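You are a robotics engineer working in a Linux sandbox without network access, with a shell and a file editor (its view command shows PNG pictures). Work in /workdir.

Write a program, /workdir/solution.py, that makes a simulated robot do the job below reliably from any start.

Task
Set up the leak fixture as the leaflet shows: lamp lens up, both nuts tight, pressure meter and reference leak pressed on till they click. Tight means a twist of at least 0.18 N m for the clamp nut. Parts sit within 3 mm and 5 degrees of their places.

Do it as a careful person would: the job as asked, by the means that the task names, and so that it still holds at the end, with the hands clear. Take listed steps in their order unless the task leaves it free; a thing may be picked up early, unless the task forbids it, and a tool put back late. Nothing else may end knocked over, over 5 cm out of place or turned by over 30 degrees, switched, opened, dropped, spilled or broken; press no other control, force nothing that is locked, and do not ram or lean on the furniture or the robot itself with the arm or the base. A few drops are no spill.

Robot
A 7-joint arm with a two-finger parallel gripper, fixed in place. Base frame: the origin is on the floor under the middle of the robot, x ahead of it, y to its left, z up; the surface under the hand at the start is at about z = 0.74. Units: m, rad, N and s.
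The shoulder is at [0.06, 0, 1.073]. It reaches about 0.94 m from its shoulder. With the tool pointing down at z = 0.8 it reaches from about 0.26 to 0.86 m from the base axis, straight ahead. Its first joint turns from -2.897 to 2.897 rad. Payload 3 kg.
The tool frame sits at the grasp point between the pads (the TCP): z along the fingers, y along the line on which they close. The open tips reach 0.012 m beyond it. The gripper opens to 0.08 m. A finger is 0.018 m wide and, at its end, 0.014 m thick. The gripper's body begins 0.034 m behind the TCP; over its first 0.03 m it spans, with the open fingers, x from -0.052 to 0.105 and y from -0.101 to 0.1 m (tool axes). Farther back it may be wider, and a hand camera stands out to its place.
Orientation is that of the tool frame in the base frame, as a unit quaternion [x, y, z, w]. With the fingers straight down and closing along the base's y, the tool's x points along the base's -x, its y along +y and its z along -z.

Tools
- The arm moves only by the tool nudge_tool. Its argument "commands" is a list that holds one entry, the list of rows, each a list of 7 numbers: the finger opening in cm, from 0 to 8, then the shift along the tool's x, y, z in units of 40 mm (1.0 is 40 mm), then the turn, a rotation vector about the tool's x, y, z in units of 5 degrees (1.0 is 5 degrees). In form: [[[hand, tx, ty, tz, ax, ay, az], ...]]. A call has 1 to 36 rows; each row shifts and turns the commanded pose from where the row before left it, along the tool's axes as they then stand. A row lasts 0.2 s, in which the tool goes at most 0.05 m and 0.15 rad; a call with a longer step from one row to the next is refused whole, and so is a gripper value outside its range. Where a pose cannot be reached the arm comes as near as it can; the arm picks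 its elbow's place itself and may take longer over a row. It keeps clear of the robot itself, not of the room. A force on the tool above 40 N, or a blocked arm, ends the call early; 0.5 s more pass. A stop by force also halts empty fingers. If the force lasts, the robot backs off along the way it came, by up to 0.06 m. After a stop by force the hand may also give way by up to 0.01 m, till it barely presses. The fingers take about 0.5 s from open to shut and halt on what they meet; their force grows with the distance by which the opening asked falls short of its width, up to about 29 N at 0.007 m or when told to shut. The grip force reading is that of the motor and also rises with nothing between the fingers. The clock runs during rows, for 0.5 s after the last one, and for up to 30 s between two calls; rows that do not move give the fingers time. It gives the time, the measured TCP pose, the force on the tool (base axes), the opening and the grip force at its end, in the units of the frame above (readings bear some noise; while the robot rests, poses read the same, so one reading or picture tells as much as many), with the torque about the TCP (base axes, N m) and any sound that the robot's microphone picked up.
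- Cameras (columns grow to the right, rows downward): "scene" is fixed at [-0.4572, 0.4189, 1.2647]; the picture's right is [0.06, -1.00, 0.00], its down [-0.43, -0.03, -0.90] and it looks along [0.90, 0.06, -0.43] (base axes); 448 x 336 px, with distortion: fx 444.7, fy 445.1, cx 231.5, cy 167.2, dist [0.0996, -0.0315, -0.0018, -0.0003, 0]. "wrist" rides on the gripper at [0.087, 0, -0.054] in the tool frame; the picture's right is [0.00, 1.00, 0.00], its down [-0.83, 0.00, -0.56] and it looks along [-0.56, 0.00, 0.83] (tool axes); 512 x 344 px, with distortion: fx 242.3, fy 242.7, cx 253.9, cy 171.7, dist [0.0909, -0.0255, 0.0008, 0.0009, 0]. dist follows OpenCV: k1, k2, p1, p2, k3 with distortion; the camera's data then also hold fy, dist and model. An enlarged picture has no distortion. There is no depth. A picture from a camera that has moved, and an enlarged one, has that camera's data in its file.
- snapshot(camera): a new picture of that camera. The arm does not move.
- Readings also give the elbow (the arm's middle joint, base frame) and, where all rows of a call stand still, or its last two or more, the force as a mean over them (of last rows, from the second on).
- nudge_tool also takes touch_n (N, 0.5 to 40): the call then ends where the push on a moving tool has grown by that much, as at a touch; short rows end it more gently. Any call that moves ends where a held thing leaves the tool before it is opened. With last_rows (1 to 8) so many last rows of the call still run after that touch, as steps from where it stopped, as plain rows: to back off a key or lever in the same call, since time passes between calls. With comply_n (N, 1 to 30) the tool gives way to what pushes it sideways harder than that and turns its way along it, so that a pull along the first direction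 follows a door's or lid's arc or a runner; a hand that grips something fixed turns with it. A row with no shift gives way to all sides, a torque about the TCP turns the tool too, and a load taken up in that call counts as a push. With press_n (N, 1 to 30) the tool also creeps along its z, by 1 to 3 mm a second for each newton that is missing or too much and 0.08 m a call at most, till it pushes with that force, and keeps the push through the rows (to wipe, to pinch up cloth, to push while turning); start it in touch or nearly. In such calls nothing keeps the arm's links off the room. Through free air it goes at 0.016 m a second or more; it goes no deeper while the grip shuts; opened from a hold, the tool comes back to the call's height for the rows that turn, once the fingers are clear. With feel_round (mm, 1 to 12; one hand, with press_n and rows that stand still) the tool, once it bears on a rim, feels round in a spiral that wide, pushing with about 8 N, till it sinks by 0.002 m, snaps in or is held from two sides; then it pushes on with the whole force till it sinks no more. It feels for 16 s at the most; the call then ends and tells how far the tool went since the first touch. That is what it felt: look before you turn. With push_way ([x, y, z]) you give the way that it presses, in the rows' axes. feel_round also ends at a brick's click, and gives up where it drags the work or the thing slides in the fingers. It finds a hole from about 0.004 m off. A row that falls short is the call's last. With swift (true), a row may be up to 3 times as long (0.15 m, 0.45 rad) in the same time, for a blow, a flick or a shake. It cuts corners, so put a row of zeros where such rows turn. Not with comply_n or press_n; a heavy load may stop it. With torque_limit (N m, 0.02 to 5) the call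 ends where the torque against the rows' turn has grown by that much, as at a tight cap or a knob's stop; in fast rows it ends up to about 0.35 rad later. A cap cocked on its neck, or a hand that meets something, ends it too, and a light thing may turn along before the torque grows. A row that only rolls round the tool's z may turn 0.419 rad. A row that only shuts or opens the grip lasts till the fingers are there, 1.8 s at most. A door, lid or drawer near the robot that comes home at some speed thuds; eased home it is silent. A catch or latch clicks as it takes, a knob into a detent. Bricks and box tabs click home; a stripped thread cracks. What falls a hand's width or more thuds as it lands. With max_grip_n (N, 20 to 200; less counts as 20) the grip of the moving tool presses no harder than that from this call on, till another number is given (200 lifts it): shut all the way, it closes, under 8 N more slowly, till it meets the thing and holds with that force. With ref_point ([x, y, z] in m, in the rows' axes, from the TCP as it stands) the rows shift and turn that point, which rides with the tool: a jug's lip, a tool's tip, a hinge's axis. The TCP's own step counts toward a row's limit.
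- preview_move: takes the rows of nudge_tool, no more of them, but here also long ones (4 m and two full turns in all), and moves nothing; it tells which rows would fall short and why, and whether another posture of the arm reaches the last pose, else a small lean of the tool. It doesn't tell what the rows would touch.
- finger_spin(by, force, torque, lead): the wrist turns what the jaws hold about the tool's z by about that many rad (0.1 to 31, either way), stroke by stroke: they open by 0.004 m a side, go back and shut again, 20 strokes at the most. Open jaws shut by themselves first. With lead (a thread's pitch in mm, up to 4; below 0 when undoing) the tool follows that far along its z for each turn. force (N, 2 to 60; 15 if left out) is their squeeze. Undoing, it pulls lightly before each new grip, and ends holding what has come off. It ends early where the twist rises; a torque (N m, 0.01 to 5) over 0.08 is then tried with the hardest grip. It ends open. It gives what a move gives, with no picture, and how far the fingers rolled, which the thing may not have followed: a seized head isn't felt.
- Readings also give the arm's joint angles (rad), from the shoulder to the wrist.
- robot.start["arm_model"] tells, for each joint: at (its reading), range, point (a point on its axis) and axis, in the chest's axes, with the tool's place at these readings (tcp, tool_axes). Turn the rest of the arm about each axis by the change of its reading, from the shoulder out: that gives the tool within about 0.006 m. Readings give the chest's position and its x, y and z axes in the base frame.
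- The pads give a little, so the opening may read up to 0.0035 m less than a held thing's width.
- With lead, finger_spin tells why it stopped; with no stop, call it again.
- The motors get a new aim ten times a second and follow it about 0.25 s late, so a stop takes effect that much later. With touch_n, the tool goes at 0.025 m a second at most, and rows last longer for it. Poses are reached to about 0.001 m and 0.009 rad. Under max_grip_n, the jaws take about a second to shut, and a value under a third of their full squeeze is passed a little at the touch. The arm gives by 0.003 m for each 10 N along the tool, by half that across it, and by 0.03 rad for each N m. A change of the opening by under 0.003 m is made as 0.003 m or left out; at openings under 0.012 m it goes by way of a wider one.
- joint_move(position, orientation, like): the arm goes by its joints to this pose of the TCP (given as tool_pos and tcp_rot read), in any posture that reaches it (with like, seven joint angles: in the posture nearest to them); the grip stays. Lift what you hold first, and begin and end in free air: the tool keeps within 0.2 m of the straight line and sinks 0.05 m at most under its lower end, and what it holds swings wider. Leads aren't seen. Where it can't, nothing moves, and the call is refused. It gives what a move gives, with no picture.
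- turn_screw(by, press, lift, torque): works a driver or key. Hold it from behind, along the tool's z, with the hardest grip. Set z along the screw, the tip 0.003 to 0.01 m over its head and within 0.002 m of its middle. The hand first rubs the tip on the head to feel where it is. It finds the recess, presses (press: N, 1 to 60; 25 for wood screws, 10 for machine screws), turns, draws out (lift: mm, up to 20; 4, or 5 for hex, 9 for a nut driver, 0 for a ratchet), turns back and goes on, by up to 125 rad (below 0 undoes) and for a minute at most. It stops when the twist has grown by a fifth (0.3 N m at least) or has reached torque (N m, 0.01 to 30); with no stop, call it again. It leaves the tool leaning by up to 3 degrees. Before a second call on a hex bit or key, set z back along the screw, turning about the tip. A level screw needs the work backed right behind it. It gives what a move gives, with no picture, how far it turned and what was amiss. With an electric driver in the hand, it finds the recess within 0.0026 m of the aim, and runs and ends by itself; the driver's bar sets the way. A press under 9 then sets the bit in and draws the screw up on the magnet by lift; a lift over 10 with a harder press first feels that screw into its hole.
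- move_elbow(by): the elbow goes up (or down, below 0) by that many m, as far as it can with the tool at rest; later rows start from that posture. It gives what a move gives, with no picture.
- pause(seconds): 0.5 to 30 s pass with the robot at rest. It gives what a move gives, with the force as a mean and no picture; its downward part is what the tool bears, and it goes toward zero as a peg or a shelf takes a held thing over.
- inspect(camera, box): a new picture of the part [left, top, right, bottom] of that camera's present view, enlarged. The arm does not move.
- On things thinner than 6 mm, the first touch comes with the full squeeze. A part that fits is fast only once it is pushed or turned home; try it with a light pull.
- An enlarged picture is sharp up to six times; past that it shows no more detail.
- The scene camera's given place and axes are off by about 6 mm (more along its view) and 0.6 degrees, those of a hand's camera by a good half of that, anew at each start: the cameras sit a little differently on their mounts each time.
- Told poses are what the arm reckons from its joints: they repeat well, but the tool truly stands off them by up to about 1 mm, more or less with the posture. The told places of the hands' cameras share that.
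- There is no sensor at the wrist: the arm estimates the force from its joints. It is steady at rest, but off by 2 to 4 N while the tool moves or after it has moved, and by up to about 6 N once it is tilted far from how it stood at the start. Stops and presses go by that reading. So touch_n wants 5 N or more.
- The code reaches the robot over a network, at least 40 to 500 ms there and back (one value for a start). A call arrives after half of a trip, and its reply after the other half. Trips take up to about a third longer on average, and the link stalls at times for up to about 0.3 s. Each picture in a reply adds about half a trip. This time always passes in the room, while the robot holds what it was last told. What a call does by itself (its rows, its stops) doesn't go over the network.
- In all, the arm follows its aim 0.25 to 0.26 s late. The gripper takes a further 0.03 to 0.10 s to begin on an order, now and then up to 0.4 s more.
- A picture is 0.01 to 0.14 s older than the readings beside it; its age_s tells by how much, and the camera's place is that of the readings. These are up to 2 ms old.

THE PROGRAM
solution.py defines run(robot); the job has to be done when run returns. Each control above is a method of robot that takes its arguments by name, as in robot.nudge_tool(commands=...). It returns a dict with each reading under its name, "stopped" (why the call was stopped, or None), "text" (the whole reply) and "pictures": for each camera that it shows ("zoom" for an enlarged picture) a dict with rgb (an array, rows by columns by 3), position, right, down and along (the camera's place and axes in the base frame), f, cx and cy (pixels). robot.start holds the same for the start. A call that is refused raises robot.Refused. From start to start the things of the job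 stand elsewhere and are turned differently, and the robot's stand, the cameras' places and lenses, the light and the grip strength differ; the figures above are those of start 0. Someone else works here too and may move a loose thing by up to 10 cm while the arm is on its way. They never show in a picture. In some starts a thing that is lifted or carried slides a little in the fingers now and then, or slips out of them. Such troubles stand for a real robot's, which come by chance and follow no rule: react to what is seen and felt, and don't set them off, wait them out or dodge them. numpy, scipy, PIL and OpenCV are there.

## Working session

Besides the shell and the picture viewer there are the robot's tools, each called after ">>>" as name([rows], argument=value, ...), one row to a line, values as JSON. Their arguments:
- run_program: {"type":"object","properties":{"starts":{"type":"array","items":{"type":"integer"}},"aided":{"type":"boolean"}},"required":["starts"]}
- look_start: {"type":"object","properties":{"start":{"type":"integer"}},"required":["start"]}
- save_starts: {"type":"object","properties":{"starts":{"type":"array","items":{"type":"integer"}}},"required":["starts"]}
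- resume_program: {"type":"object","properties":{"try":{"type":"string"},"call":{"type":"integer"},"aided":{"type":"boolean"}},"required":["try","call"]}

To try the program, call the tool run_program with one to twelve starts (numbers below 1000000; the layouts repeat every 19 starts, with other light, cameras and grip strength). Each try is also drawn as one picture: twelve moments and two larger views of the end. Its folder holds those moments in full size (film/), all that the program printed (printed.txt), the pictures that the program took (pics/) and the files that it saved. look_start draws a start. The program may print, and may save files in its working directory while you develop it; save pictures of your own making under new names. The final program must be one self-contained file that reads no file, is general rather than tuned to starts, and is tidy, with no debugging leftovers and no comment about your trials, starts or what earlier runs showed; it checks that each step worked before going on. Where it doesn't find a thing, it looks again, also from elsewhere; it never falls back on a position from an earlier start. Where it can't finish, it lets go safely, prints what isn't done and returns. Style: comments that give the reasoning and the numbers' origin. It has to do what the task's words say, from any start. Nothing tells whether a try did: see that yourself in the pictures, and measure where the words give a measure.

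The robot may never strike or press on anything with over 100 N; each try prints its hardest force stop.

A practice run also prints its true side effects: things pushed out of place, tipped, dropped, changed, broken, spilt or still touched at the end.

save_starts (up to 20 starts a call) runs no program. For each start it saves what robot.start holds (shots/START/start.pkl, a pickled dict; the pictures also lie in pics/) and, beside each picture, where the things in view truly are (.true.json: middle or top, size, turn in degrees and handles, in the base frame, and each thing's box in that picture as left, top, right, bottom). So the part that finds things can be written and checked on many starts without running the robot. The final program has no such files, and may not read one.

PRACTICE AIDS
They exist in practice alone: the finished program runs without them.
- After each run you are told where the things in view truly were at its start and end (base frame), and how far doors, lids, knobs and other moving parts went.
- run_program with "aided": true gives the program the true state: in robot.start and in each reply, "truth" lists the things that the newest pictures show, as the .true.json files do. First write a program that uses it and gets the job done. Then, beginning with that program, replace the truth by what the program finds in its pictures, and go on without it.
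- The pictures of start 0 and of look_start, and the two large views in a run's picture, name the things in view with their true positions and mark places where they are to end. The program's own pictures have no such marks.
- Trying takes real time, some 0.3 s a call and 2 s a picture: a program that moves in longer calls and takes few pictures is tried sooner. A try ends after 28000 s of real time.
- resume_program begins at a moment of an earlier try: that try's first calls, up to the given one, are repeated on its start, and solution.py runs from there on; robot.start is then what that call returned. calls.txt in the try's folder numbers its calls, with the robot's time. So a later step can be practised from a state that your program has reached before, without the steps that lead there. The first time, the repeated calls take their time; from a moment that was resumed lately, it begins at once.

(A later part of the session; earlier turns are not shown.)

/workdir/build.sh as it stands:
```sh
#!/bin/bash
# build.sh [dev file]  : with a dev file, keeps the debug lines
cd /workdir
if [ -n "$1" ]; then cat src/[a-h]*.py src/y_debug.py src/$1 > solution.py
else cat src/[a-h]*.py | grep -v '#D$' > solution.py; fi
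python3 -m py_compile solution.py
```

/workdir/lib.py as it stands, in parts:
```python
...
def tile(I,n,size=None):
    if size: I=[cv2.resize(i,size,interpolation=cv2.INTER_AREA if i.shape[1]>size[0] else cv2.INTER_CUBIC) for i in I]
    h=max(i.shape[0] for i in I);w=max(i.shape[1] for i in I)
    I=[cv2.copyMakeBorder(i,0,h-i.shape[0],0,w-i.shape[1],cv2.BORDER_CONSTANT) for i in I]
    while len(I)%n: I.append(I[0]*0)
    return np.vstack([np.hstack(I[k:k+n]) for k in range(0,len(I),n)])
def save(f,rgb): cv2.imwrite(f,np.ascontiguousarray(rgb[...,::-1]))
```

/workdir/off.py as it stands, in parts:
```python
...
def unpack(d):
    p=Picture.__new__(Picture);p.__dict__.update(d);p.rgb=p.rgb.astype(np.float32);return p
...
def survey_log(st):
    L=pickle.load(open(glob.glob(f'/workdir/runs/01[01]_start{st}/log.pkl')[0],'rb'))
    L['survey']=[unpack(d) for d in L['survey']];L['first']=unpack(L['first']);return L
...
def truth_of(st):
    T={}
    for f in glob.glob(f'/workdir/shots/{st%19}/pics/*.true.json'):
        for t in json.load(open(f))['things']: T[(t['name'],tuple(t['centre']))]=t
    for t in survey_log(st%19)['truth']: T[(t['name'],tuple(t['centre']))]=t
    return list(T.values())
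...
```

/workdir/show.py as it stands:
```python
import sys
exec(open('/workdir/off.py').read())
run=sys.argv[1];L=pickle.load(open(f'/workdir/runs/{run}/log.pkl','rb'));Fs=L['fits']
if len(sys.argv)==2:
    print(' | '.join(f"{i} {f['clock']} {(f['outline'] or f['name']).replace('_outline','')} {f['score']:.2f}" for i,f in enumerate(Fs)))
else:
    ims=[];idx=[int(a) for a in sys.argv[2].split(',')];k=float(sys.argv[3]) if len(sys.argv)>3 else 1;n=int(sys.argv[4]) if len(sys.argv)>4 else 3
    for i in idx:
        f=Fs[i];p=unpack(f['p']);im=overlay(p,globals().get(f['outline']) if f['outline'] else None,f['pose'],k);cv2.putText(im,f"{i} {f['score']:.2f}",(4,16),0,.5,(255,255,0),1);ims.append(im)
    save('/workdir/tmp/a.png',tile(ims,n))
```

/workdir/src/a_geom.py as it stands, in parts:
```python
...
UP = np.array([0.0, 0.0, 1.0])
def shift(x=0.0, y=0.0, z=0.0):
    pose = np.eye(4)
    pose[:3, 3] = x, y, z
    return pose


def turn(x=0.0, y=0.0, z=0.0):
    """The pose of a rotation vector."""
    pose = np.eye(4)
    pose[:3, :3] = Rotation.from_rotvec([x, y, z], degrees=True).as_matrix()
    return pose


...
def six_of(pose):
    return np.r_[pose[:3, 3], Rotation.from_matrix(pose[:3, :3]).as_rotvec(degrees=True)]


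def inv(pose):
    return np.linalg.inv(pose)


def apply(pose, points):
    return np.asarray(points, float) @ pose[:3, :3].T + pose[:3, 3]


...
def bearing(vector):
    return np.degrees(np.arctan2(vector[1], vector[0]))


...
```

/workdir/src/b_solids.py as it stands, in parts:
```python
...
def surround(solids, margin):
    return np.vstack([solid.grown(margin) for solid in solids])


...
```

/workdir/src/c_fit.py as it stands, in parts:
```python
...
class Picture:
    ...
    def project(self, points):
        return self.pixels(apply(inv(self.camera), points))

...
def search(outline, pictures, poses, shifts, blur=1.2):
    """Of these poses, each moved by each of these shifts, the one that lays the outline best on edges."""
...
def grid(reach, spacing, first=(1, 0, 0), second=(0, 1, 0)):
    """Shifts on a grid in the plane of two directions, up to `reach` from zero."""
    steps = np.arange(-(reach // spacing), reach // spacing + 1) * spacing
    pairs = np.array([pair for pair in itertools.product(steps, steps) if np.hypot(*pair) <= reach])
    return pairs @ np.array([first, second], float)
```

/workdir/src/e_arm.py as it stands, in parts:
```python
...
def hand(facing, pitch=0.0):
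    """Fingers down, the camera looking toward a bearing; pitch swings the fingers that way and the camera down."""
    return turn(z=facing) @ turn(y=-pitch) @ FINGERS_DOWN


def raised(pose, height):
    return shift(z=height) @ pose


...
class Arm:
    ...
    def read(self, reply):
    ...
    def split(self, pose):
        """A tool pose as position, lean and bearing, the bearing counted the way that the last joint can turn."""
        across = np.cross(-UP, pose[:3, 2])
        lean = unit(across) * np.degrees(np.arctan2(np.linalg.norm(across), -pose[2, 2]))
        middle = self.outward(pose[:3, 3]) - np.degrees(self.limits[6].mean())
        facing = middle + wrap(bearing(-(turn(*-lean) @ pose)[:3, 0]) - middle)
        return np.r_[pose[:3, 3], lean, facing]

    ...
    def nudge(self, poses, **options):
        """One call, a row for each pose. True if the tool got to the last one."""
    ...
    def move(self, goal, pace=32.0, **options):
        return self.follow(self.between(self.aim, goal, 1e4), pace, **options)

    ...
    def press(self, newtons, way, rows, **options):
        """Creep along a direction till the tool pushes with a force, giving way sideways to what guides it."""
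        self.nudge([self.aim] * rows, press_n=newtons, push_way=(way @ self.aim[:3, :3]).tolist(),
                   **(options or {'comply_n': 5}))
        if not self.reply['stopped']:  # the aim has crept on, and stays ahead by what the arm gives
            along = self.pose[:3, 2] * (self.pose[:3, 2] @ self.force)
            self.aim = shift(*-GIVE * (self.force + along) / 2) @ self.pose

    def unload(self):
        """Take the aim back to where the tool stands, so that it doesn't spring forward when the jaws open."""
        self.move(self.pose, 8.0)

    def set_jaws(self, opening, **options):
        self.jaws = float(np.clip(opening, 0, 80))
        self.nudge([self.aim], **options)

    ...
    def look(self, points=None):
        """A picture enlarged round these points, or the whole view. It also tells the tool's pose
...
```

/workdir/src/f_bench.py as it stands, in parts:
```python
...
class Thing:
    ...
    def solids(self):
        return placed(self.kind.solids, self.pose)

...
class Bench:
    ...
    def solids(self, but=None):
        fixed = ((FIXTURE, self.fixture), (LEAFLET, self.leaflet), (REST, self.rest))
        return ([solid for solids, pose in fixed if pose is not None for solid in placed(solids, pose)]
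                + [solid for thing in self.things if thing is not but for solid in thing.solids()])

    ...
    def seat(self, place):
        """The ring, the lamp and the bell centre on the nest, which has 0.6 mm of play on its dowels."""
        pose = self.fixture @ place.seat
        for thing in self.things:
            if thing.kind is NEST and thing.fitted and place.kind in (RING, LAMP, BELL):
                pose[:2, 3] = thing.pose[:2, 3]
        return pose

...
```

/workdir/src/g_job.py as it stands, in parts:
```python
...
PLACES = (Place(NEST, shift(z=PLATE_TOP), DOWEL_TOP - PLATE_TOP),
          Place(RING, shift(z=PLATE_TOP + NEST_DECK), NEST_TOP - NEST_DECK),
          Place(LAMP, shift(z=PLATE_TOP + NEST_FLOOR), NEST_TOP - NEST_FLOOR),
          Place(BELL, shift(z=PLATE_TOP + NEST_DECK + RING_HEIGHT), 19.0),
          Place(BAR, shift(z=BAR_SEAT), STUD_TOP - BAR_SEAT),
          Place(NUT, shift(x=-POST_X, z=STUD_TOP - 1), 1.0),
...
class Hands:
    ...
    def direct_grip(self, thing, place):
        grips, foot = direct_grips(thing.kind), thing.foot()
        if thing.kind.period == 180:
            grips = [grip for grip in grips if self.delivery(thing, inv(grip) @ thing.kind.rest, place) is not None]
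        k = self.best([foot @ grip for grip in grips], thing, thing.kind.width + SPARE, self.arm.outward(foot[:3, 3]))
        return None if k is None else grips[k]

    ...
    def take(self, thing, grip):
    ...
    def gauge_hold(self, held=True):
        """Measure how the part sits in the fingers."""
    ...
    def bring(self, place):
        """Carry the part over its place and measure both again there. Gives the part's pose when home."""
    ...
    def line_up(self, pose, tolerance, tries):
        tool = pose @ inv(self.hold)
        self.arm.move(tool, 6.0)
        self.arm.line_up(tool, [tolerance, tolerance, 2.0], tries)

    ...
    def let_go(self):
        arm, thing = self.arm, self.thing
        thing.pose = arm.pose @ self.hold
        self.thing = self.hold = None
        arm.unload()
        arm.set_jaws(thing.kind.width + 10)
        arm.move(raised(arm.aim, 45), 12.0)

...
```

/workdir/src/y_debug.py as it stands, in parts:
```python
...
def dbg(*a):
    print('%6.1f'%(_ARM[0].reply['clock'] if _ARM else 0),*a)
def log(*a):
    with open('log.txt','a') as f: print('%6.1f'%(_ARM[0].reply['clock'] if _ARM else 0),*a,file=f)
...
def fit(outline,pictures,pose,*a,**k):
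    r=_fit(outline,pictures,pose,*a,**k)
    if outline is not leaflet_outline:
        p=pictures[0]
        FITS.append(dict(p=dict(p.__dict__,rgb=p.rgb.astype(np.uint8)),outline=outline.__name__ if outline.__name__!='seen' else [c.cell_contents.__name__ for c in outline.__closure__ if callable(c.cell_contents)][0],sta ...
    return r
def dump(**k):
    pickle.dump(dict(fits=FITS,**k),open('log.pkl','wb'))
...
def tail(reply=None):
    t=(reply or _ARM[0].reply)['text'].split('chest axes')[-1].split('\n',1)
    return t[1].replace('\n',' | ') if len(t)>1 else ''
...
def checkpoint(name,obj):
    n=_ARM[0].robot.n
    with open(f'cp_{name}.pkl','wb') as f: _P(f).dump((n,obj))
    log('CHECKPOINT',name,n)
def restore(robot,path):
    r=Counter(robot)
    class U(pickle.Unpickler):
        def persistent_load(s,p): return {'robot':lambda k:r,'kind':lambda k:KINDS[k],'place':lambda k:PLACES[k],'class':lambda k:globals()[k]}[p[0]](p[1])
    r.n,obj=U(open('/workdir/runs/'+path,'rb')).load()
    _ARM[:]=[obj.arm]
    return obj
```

>>> resume_program(try="028_start3", call=164)

```text
start 3: the program ran to its end; ended at 567 s after 34 calls; force stops 0; side effects: none; picture: runs/029_start3/film.png
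truly, at the start (base frame, m): nylon nest middle [0.435, 0.562, 0.758], turned 105.0 degrees; seal ring middle [0.341, 0.476, 0.755], turned 159.0 degrees; deck lamp middle [0.638, 0.524, 0.757], turned 95.0 degrees; test bell middle [0.342, 0.7, 0.755], turned -1.0 degrees; clamp bar middle [0.448, 0.191, 0.747], turned -113.0 degrees; pressure meter middle [0.708, 0.251, 0.759], turned -64.0 degrees; reference leak middle [0.776, 0.021, 0.751], turned 136.0 degrees; clamp nut middle [0.695, 0.471, 0.75], turned -168.0 degrees; clamp nut middle [0.779, 0.228, 0.75], turned 172.0 degrees; seal rest middle [0.341, 0.476, 0.746], turned 69.0 degrees
truly, at the end (base frame, m): nylon nest middle [0.612, 0.4, 0.778], turned 135.0 degrees; seal ring middle [0.612, 0.4, 0.788], turned 91.0 degrees; deck lamp middle [0.613, 0.399, 0.792], turned 90.0 degrees; test bell middle [0.612, 0.399, 0.806], turned -64.0 degrees; clamp bar middle [0.611, 0.4, 0.829], turned 135.0 degrees; pressure meter middle [0.708, 0.251, 0.759], turned -64.0 degrees; reference leak middle [0.776, 0.021, 0.751], turned 136.0 degrees; clamp nut middle [0.695, 0.471, 0.75], turned -168.0 degrees; clamp nut middle [0.562, 0.449, 0.846], turned 155.0 degrees; seal rest middle [0.341, 0.476, 0.746], turned 69.0 degrees; leaflet middle [0.811, 0.655, 0.873], turned -45.0 degrees
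 258.7 open [-0.26 -1.05 12.65 -1.35  0.62 86.37] nut [-70.02   1.67 102.58] 1.0 [ 0.4 -0.3  0.7] [0.04, 0.15, 0.03] 42.1 
None ['chest axes', 'fingers rolled', 'strokes', 'pictures']
 331.5 spun [ -1.47   0.67   8.98  -0.33   0.51 -33.82] nut [-70.68   0.19  99.1 ] 0.97 [ 0.6 -0.8  0.6] [0.09, 0.07, -0.02] 48.4 fingers rolled: 17.802 | strokes: 7
None ['chest axes', 'fingers rolled', 'strokes', 'pictures']
 401.3 spun [ -0.77   0.19   6.05   0.07  -0.16 -34.07] nut [-70.31   0.01  96.2 ] 0.98 [0.6 0.6 0.7] [0.04, 0.1, -0.04] 48.4 fingers rolled: 15.708 | strokes: 6
the twist at the wrist rose to the torque asked for ['chest axes', 'fingers rolled', 'strokes', 'pictures']
 439.9 spun [  0.25  -0.22   3.85  -0.18  -0.1  105.4 ] nut [-70.02   0.97  95.11] 0.97 [1.  0.3 0.8] [-0.01, 0.2, -0.05] 48.7 fingers rolled: 4.538 | strokes: 4 | stopped: the twist at the wrist rose to the torque asked for
 453.2 0.3 [  0.06  -0.07   3.76  -0.13  -0.06 102.83] nut [-70.15   1.1   94.84] 0.97 [ 0.2 -0.6  0.6] [-0.02, 0.06, 0.0] 47.7 fingers rolled: 0.035 | strokes: 2 | stopped: the twist at the wrist rose to the torque asked for
 483.0 0.45 [-0.68 -1.75  4.72 -0.13  0.05 70.29] nut [-69.7    1.1   95.21] 0.97 [ 1.2 -0.1  0.6] [0.07, 0.16, -0.07] 47.6 fingers rolled: 2.548 | strokes: 4 | stopped: the twist at the wrist rose to the torque asked for
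 528.8 0.6 [-0.   -1.17  5.62  0.02 -0.09 95.1 ] nut [-70.2    1.33  95.03] 0.97 [ 0.1 -0.2  0.9] [0.17, -0.08, 0.07] 47.5 fingers rolled: 2.601 | strokes: 6 | stopped: the twist at the wrist rose to the torque asked for
 547.8 0.8 [-1.61 -0.96  6.31  0.02  0.   43.46] nut [-69.79   1.    95.19] 0.92 [ 0.  -0.7  0.7] [0.12, 0.07, -0.01] 47.2 fingers rolled: 3.002 | strokes: 3
 565.7 1.1 [ 0.06 -0.73  7.61  0.39  0.26 -8.06] nut [-69.66   0.22  95.03] 0.93 [ 0.7 -0.1  1.1] [-0.06, 0.15, -0.02] 48.3 fingers rolled: 3.002 | strokes: 2
```

```bash
cd /workdir && grep CHECK runs/029_start3/log.txt
cat > src/z_dev.py <<'EOF'

def run(robot):
    h=restore(robot,'029_start3/cp_nut_tight.pkl');arm=h.arm;b=h.bench;robot=arm.robot
    try:
        t=h.thing
        def nut():
            p=arm.look(surround(t.solids(),8))
            t.pose=search(nut_outline,[p],[t.pose@turn(z=y) for y in range(-10,10,2)],grid(5,.5,(0,0,1),(0,0,0))[::3],.4)
            t.pose,s=fit(nut_outline,[p],t.pose,[1,1,2,.5,.5,3],1.5)
            return round(bearing(t.pose[:3,0]),1),round(s,2)
        print(nut(),arm.reply['torque'])
        arm.set_jaws(0);print(nut(),arm.reply['torque'])
        for k in range(9):
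            arm.nudge([arm.aim@turn(z=.7 if k<5 else 2)]);print(round(arm.split(arm.pose)[6],1),nut(),arm.reply['torque'][2],end=' | ')
        print()
        h.hold=inv(arm.pose)@t.pose;h.let_go();t.fitted=True
        place=PLACES[6];t=[t for t in b.things if t.kind is place.kind and not t.fitted][0]
        h.take(t,h.direct_grip(t,place));home=h.bring(place)
        h.line_up(raised(home,3),.6,4);arm.press(8,-UP,8);h.gauge_hold();dbg('nut',six_of(inv(home)@t.pose).round(2))
        arm.unload();arm.set_jaws(42)
        for k in range(4):
            nut()
            g=shift(*b.seat(place)[:2,3],t.pose[2,3]+19.5)@hand(arm.split(arm.pose)[6])
            arm.move(g,4.);arm.line_up(g,[.6,.6,1.5],3)
            r=arm.read(robot.finger_spin(by=31,force=15,torque=.3,lead=1.25));arm.aim=arm.pose;arm.jaws=arm.opening
            print(nut(),(inv(b.fixture)@t.pose)[:3,3].round(2),tail())
            if r['stopped']: break
        h.hold=inv(arm.pose)@t.pose;h.let_go();t.fitted=True
        checkpoint('nuts_done',h)
        place=PLACES[7];t=[t for t in b.things if t.kind is place.kind and not t.fitted][0]
        h.take(t,h.direct_grip(t,place));home=h.bring(place)
        checkpoint('meter_over',h)
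        h.line_up(raised(home,place.lead+2),.8,3)
        for f in (8,14,20,26,30):
            arm.press(f,-UP,9);print(f,arm.force,tail());h.gauge_hold();dbg('at',six_of(inv(home)@t.pose).round(2))
    finally: dump()
EOF
./build.sh z_dev.py
```

```text
 439.9 CHECKPOINT nut_tight 188
```

>>> resume_program(try="029_start3", call=188)

```text
start 3: the program ran to its end; ended at 742 s after 99 calls; force stops 0; side effects: wj gauge is still touched; picture: runs/030_start3/film.png
truly, at the start (base frame, m): nylon nest middle [0.435, 0.562, 0.758], turned 105.0 degrees; seal ring middle [0.341, 0.476, 0.755], turned 159.0 degrees; deck lamp middle [0.638, 0.524, 0.757], turned 95.0 degrees; test bell middle [0.342, 0.7, 0.755], turned -1.0 degrees; clamp bar middle [0.448, 0.191, 0.747], turned -113.0 degrees; pressure meter middle [0.708, 0.251, 0.759], turned -64.0 degrees; reference leak middle [0.776, 0.021, 0.751], turned 136.0 degrees; clamp nut middle [0.695, 0.471, 0.75], turned -168.0 degrees; clamp nut middle [0.779, 0.228, 0.75], turned 172.0 degrees; seal rest middle [0.341, 0.476, 0.746], turned 69.0 degrees
truly, at the end (base frame, m): nylon nest middle [0.612, 0.4, 0.778], turned 135.0 degrees; seal ring middle [0.612, 0.4, 0.788], turned 91.0 degrees; deck lamp middle [0.613, 0.399, 0.792], turned 90.0 degrees; test bell middle [0.612, 0.399, 0.806], turned -64.0 degrees; clamp bar middle [0.611, 0.4, 0.829], turned 135.0 degrees; pressure meter middle [0.518, 0.419, 0.788], turned 162.0 degrees; reference leak middle [0.776, 0.021, 0.751], turned 136.0 degrees; clamp nut middle [0.661, 0.35, 0.846], turned -7.0 degrees; clamp nut middle [0.562, 0.449, 0.846], turned 157.0 degrees; seal rest middle [0.341, 0.476, 0.746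], turned 69.0 degrees; leaflet middle [0.811, 0.655, 0.873], turned -45.0 degrees
0)) [0.21, 0.61, -0.01]
60.3 (np.float64(24.2), np.float64(1.0)) 0.37 | 59.8 (np.float64(24.0), np.float64(1.0)) 0.08 | 59.1 (np.float64(23.7), np.float64(0.98)) 0.49 | 58.3 (np.float64(23.6), np.float64(0.98)) 0.1 | 57.5 (np.float64(23.2), np.float64(0.98)) 0.24 | 55.9 (np.float64(21.5), np.float64(0.98)) 0.24 | 54.1 (np.float64(20.1), np.float64(0.98)) 0.46 | 52.0 (np.float64(18.6), np.float64(0.98)) 0.3 | 50.2 (np.float64(17.1), np.float64(1.0)) 0.38 | 
 472.3 gauge nut [-0.05 -0.02 -0.04  0.    0.    0.05] 1.0
 478.9 hold [-2.27 -0.01 19.96] [-1.83  0.46  0.84 -0.14 -1.1   0.22] 1.0 45.5
 481.0 closed nut 30.7 39.2 [ 0.4 -1.8  0.7]
 482.6 hold [-2.46 -0.05 20.18] [-0.23  0.02  0.21  0.14  0.12  0.09] 0.98 30.7
 494.3 hold [-2.44  0.09 20.22] [-0.04 -0.02  0.03 -0.35  0.18 -0.82] 0.97 30.7
 494.3 fixture [-0.46 -0.6   0.59  0.08 -0.03  0.08] 0.94
 500.6 hold [-2.57 -0.03 20.3 ] [-0.13  0.04  0.08  0.34  0.01  1.05] 0.95 30.7
 500.6 nut [-1.18 -0.02 -6.43  0.44  0.6  -0.79]
(np.float64(-160.7), np.float64(0.95)) [70.16  0.32 98.61] fingers rolled: 17.802 | strokes: 7
(np.float64(-165.0), np.float64(0.95)) [70.6  -0.07 95.32] fingers rolled: 15.708 | strokes: 6
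(np.float64(-166.8), np.float64(0.97)) [70.35  0.52 95.06] fingers rolled: 4.102 | strokes: 4 | stopped: the twist at the wrist rose to the torque asked for
 692.3 gauge pressure meter [ 0.09  0.05 -0.03  0.    0.    0.  ] 0.71
 699.7 hold [ 0.67 -0.56 36.34] [-0.14 -0.21  0.25 -0.58  0.49 -0.  ] 0.81 51.8
 701.9 closed pressure meter 37.0 38.8 [ 0.9 -0.8  0.6]
 703.5 hold [ 0.71  0.05 36.1 ] [-0.03  0.89 -0.24  0.44  0.1   0.  ] 0.9 37.0
 718.6 hold [ 0.68  0.19 36.14] [ 0.15 -0.15  0.04 -0.45 -0.28 -0.  ] 0.42 37.0
 718.6 fixture [-0.35  1.61  0.14 -0.02  0.01 -0.15] 0.83
8 [ 0.  -0.6  0.6] 
 726.9 hold [ 1.26  1.68 37.12] [ 0.41  1.58  0.98  0.13  0.26 -0.  ] 0.0 37.0
 726.9 at [ 0.04  1.91  0.85 -0.22  0.33  0.02]
14 [-0.7 -2.4 12.9] 
 730.4 hold [ 1.33  2.77 36.42] [-0.57  1.13 -0.67  0.07  1.   -0.  ] 0.0 37.0
 730.4 at [-0.8   2.82  0.5   0.26  1.53  0.03]
20 [-2.2 -4.3 19.5] heard: snap
 733.9 hold [ 1.33  2.77 36.42] [-0. -0. -0. -0. -0.  0.] 0.0 37.1
 733.9 at [-0.2   2.72 -0.46  0.45  1.51  0.04]
26 [-0.7 -3.4 24.8] 
 737.3 hold [ 1.65  3.47 36.14] [-0.33  0.7  -0.25  0.    1.03 -0.  ] 0.0 37.1
 737.3 at [-0.31  3.68 -0.12  0.72  2.67 -0.04]
30 [-2.  -4.9 29.3] 
 740.8 hold [ 1.5   3.57 35.38] [-0.7   0.04 -0.73 -0.09  0.87 -0.  ] 0.0 37.1
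 740.8 at [-0.43  3.57  0.55  1.02  3.54 -0.08]
```

```bash
cd /workdir && grep CHECK runs/030_start3/log.txt; python3 show.py 030_start3 | tr '|' '\n' | tail -11 | tr '\n' '|'; n=$(python3 show.py 030_start3 | tr '|' '\n' | wc -l); python3 show.py 030_start3 $((n-10)),$((n-9)),$((n-8)),$((n-7)),$((n-6)),$((n-3)) 0.8 3; grep -n "travel" runs/030_start3/log.txt
```

```text
 688.0 CHECKPOINT nuts_done 258
 718.6 CHECKPOINT meter_over 273
 27 692.3 leak 0.87 | 28 692.3 meter 0.71 | 29 699.7 meter 0.81 | 30 703.5 meter 0.90 | 31 718.6 meter 0.42 | 32 718.6 fixture 0.83 | 33 726.9 meter 0.00 | 34 730.4 meter 0.00 | 35 733.9 meter 0.00 | 36 737.3 meter 0.00 | 37 740.8 meter 0.00|14: 465.8 travel [161 155 147 149 149 143 115 107  99  91  83]
21: 482.6 travel [ 70  90 100 100 100 104 125 130 135 152 155 155]
51: 688.0 travel [161 153 149 148 129 108]
59: 703.5 travel [ 86  96  96 126 126 136 146 146 146 126 126 126 126 148 140  95]
```

View /workdir/tmp/a.png

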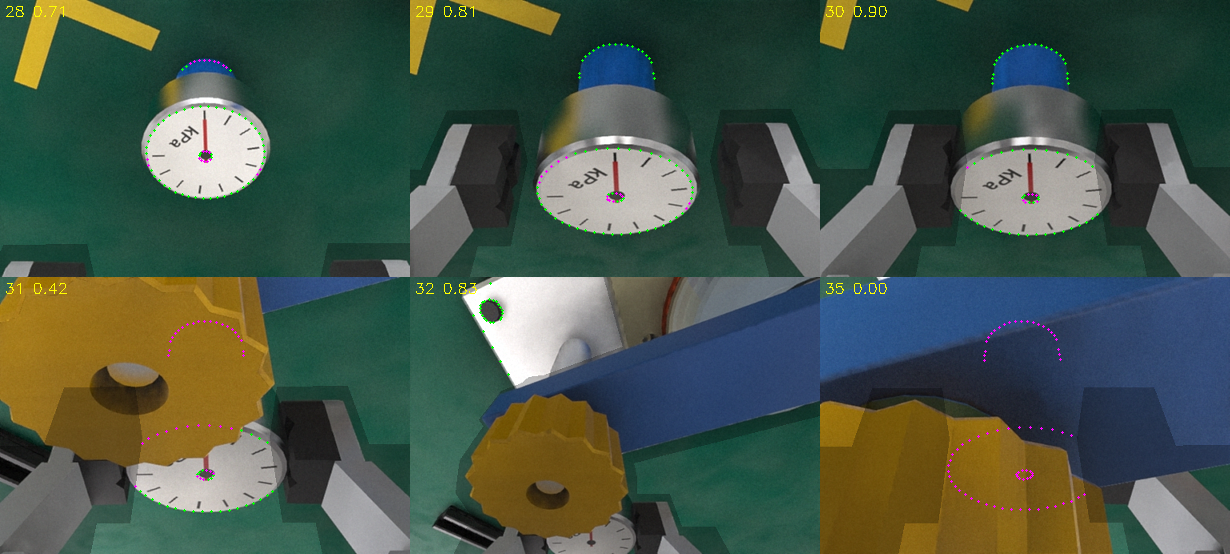

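```bash
cd /workdir
cat > t2.py <<'EOF'
exec(open('/workdir/off.py').read())
ims=[]
for f in sorted(glob.glob('runs/0*/log.pkl')):
    L=pickle.load(open(f,'rb'))
    for i,x in enumerate(L.get('fits',[])):
        if x['outline']=='leak_outline' and len(ims)<4:
            p=unpack(x['p']);c=p.project(apply(x['pose'],[0,0,20])).astype(int);r=int(35*p.f/apply(inv(p.camera),x['pose'][:3,3])[2])
            im=cv2.getRectSubPix(p.rgb.astype(np.uint8),(2*r,2*r),tuple(c.astype(float)));ims.append(cv2.resize(im,(300,300),interpolation=cv2.INTER_CUBIC));print(f,i,x['score'])
save('tmp/a.png',tile(ims,4))
# part positions in the fixture frame, all layouts
import collections
R=[]
for st in range(19):
    L=survey_log(st);F=L['F']
    for t in truth_of(st):
        if t['name']!='leaflet': R.append(apply(inv(F),1000*np.array(t['centre']))[:2])
R=np.array(R);print(R.min(0),R.max(0))
print([k for k in survey_log(0)])
S=pickle.load(open('shots/0/start.pkl','rb'));print(S['arm_model']['range'])
EOF
python3 t2.py
```

```text
Traceback (most recent call last):
  File "/workdir/t2.py", line 5, in <module>
    for i,x in enumerate(L.get('fits',[])):
                         ^^^^^
AttributeError: 'list' object has no attribute 'get'
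```

View /workdir/tmp/a.png

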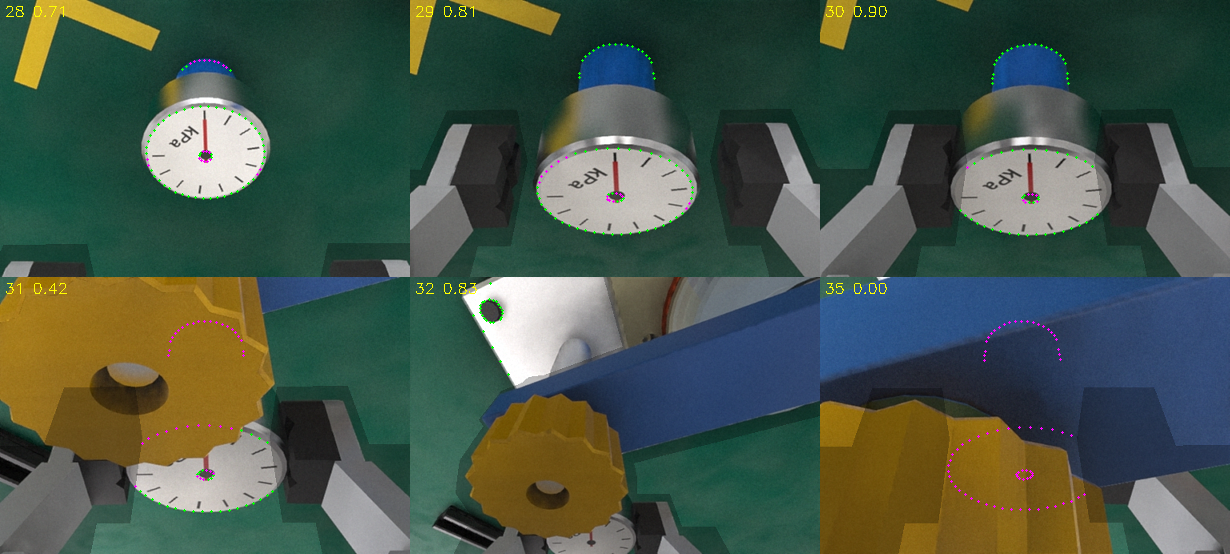

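```bash
cd /workdir; ls; wc -l src/*; cat build.sh
```

```text
__pycache__
build.sh
lib.py
m1.py
m2.py
m3.py
m4.py
off.py
pics
runs
shots
show.py
solution.py
src
start0
t1.py
t2.py
tmp
   71 src/a_geom.py
  165 src/b_shapes.py
  136 src/b_solids.py
  183 src/c_fit.py
   99 src/d_find.py
  209 src/e_arm.py
  215 src/f_bench.py
  166 src/g_job.py
   60 src/y_debug.py
   26 src/z_cal.py
   33 src/z_cal2.py
   36 src/z_dev.py
   30 src/z_survey.py
 1429 total
#!/bin/bash
# build.sh [dev file]  : with a dev file, keeps the debug lines
cd /workdir
if [ -n "$1" ]; then cat src/[a-h]*.py src/y_debug.py src/$1 > solution.py
else cat src/[a-h]*.py | grep -v '#D$' > solution.py; fi
python3 -m py_compile solution.py
```

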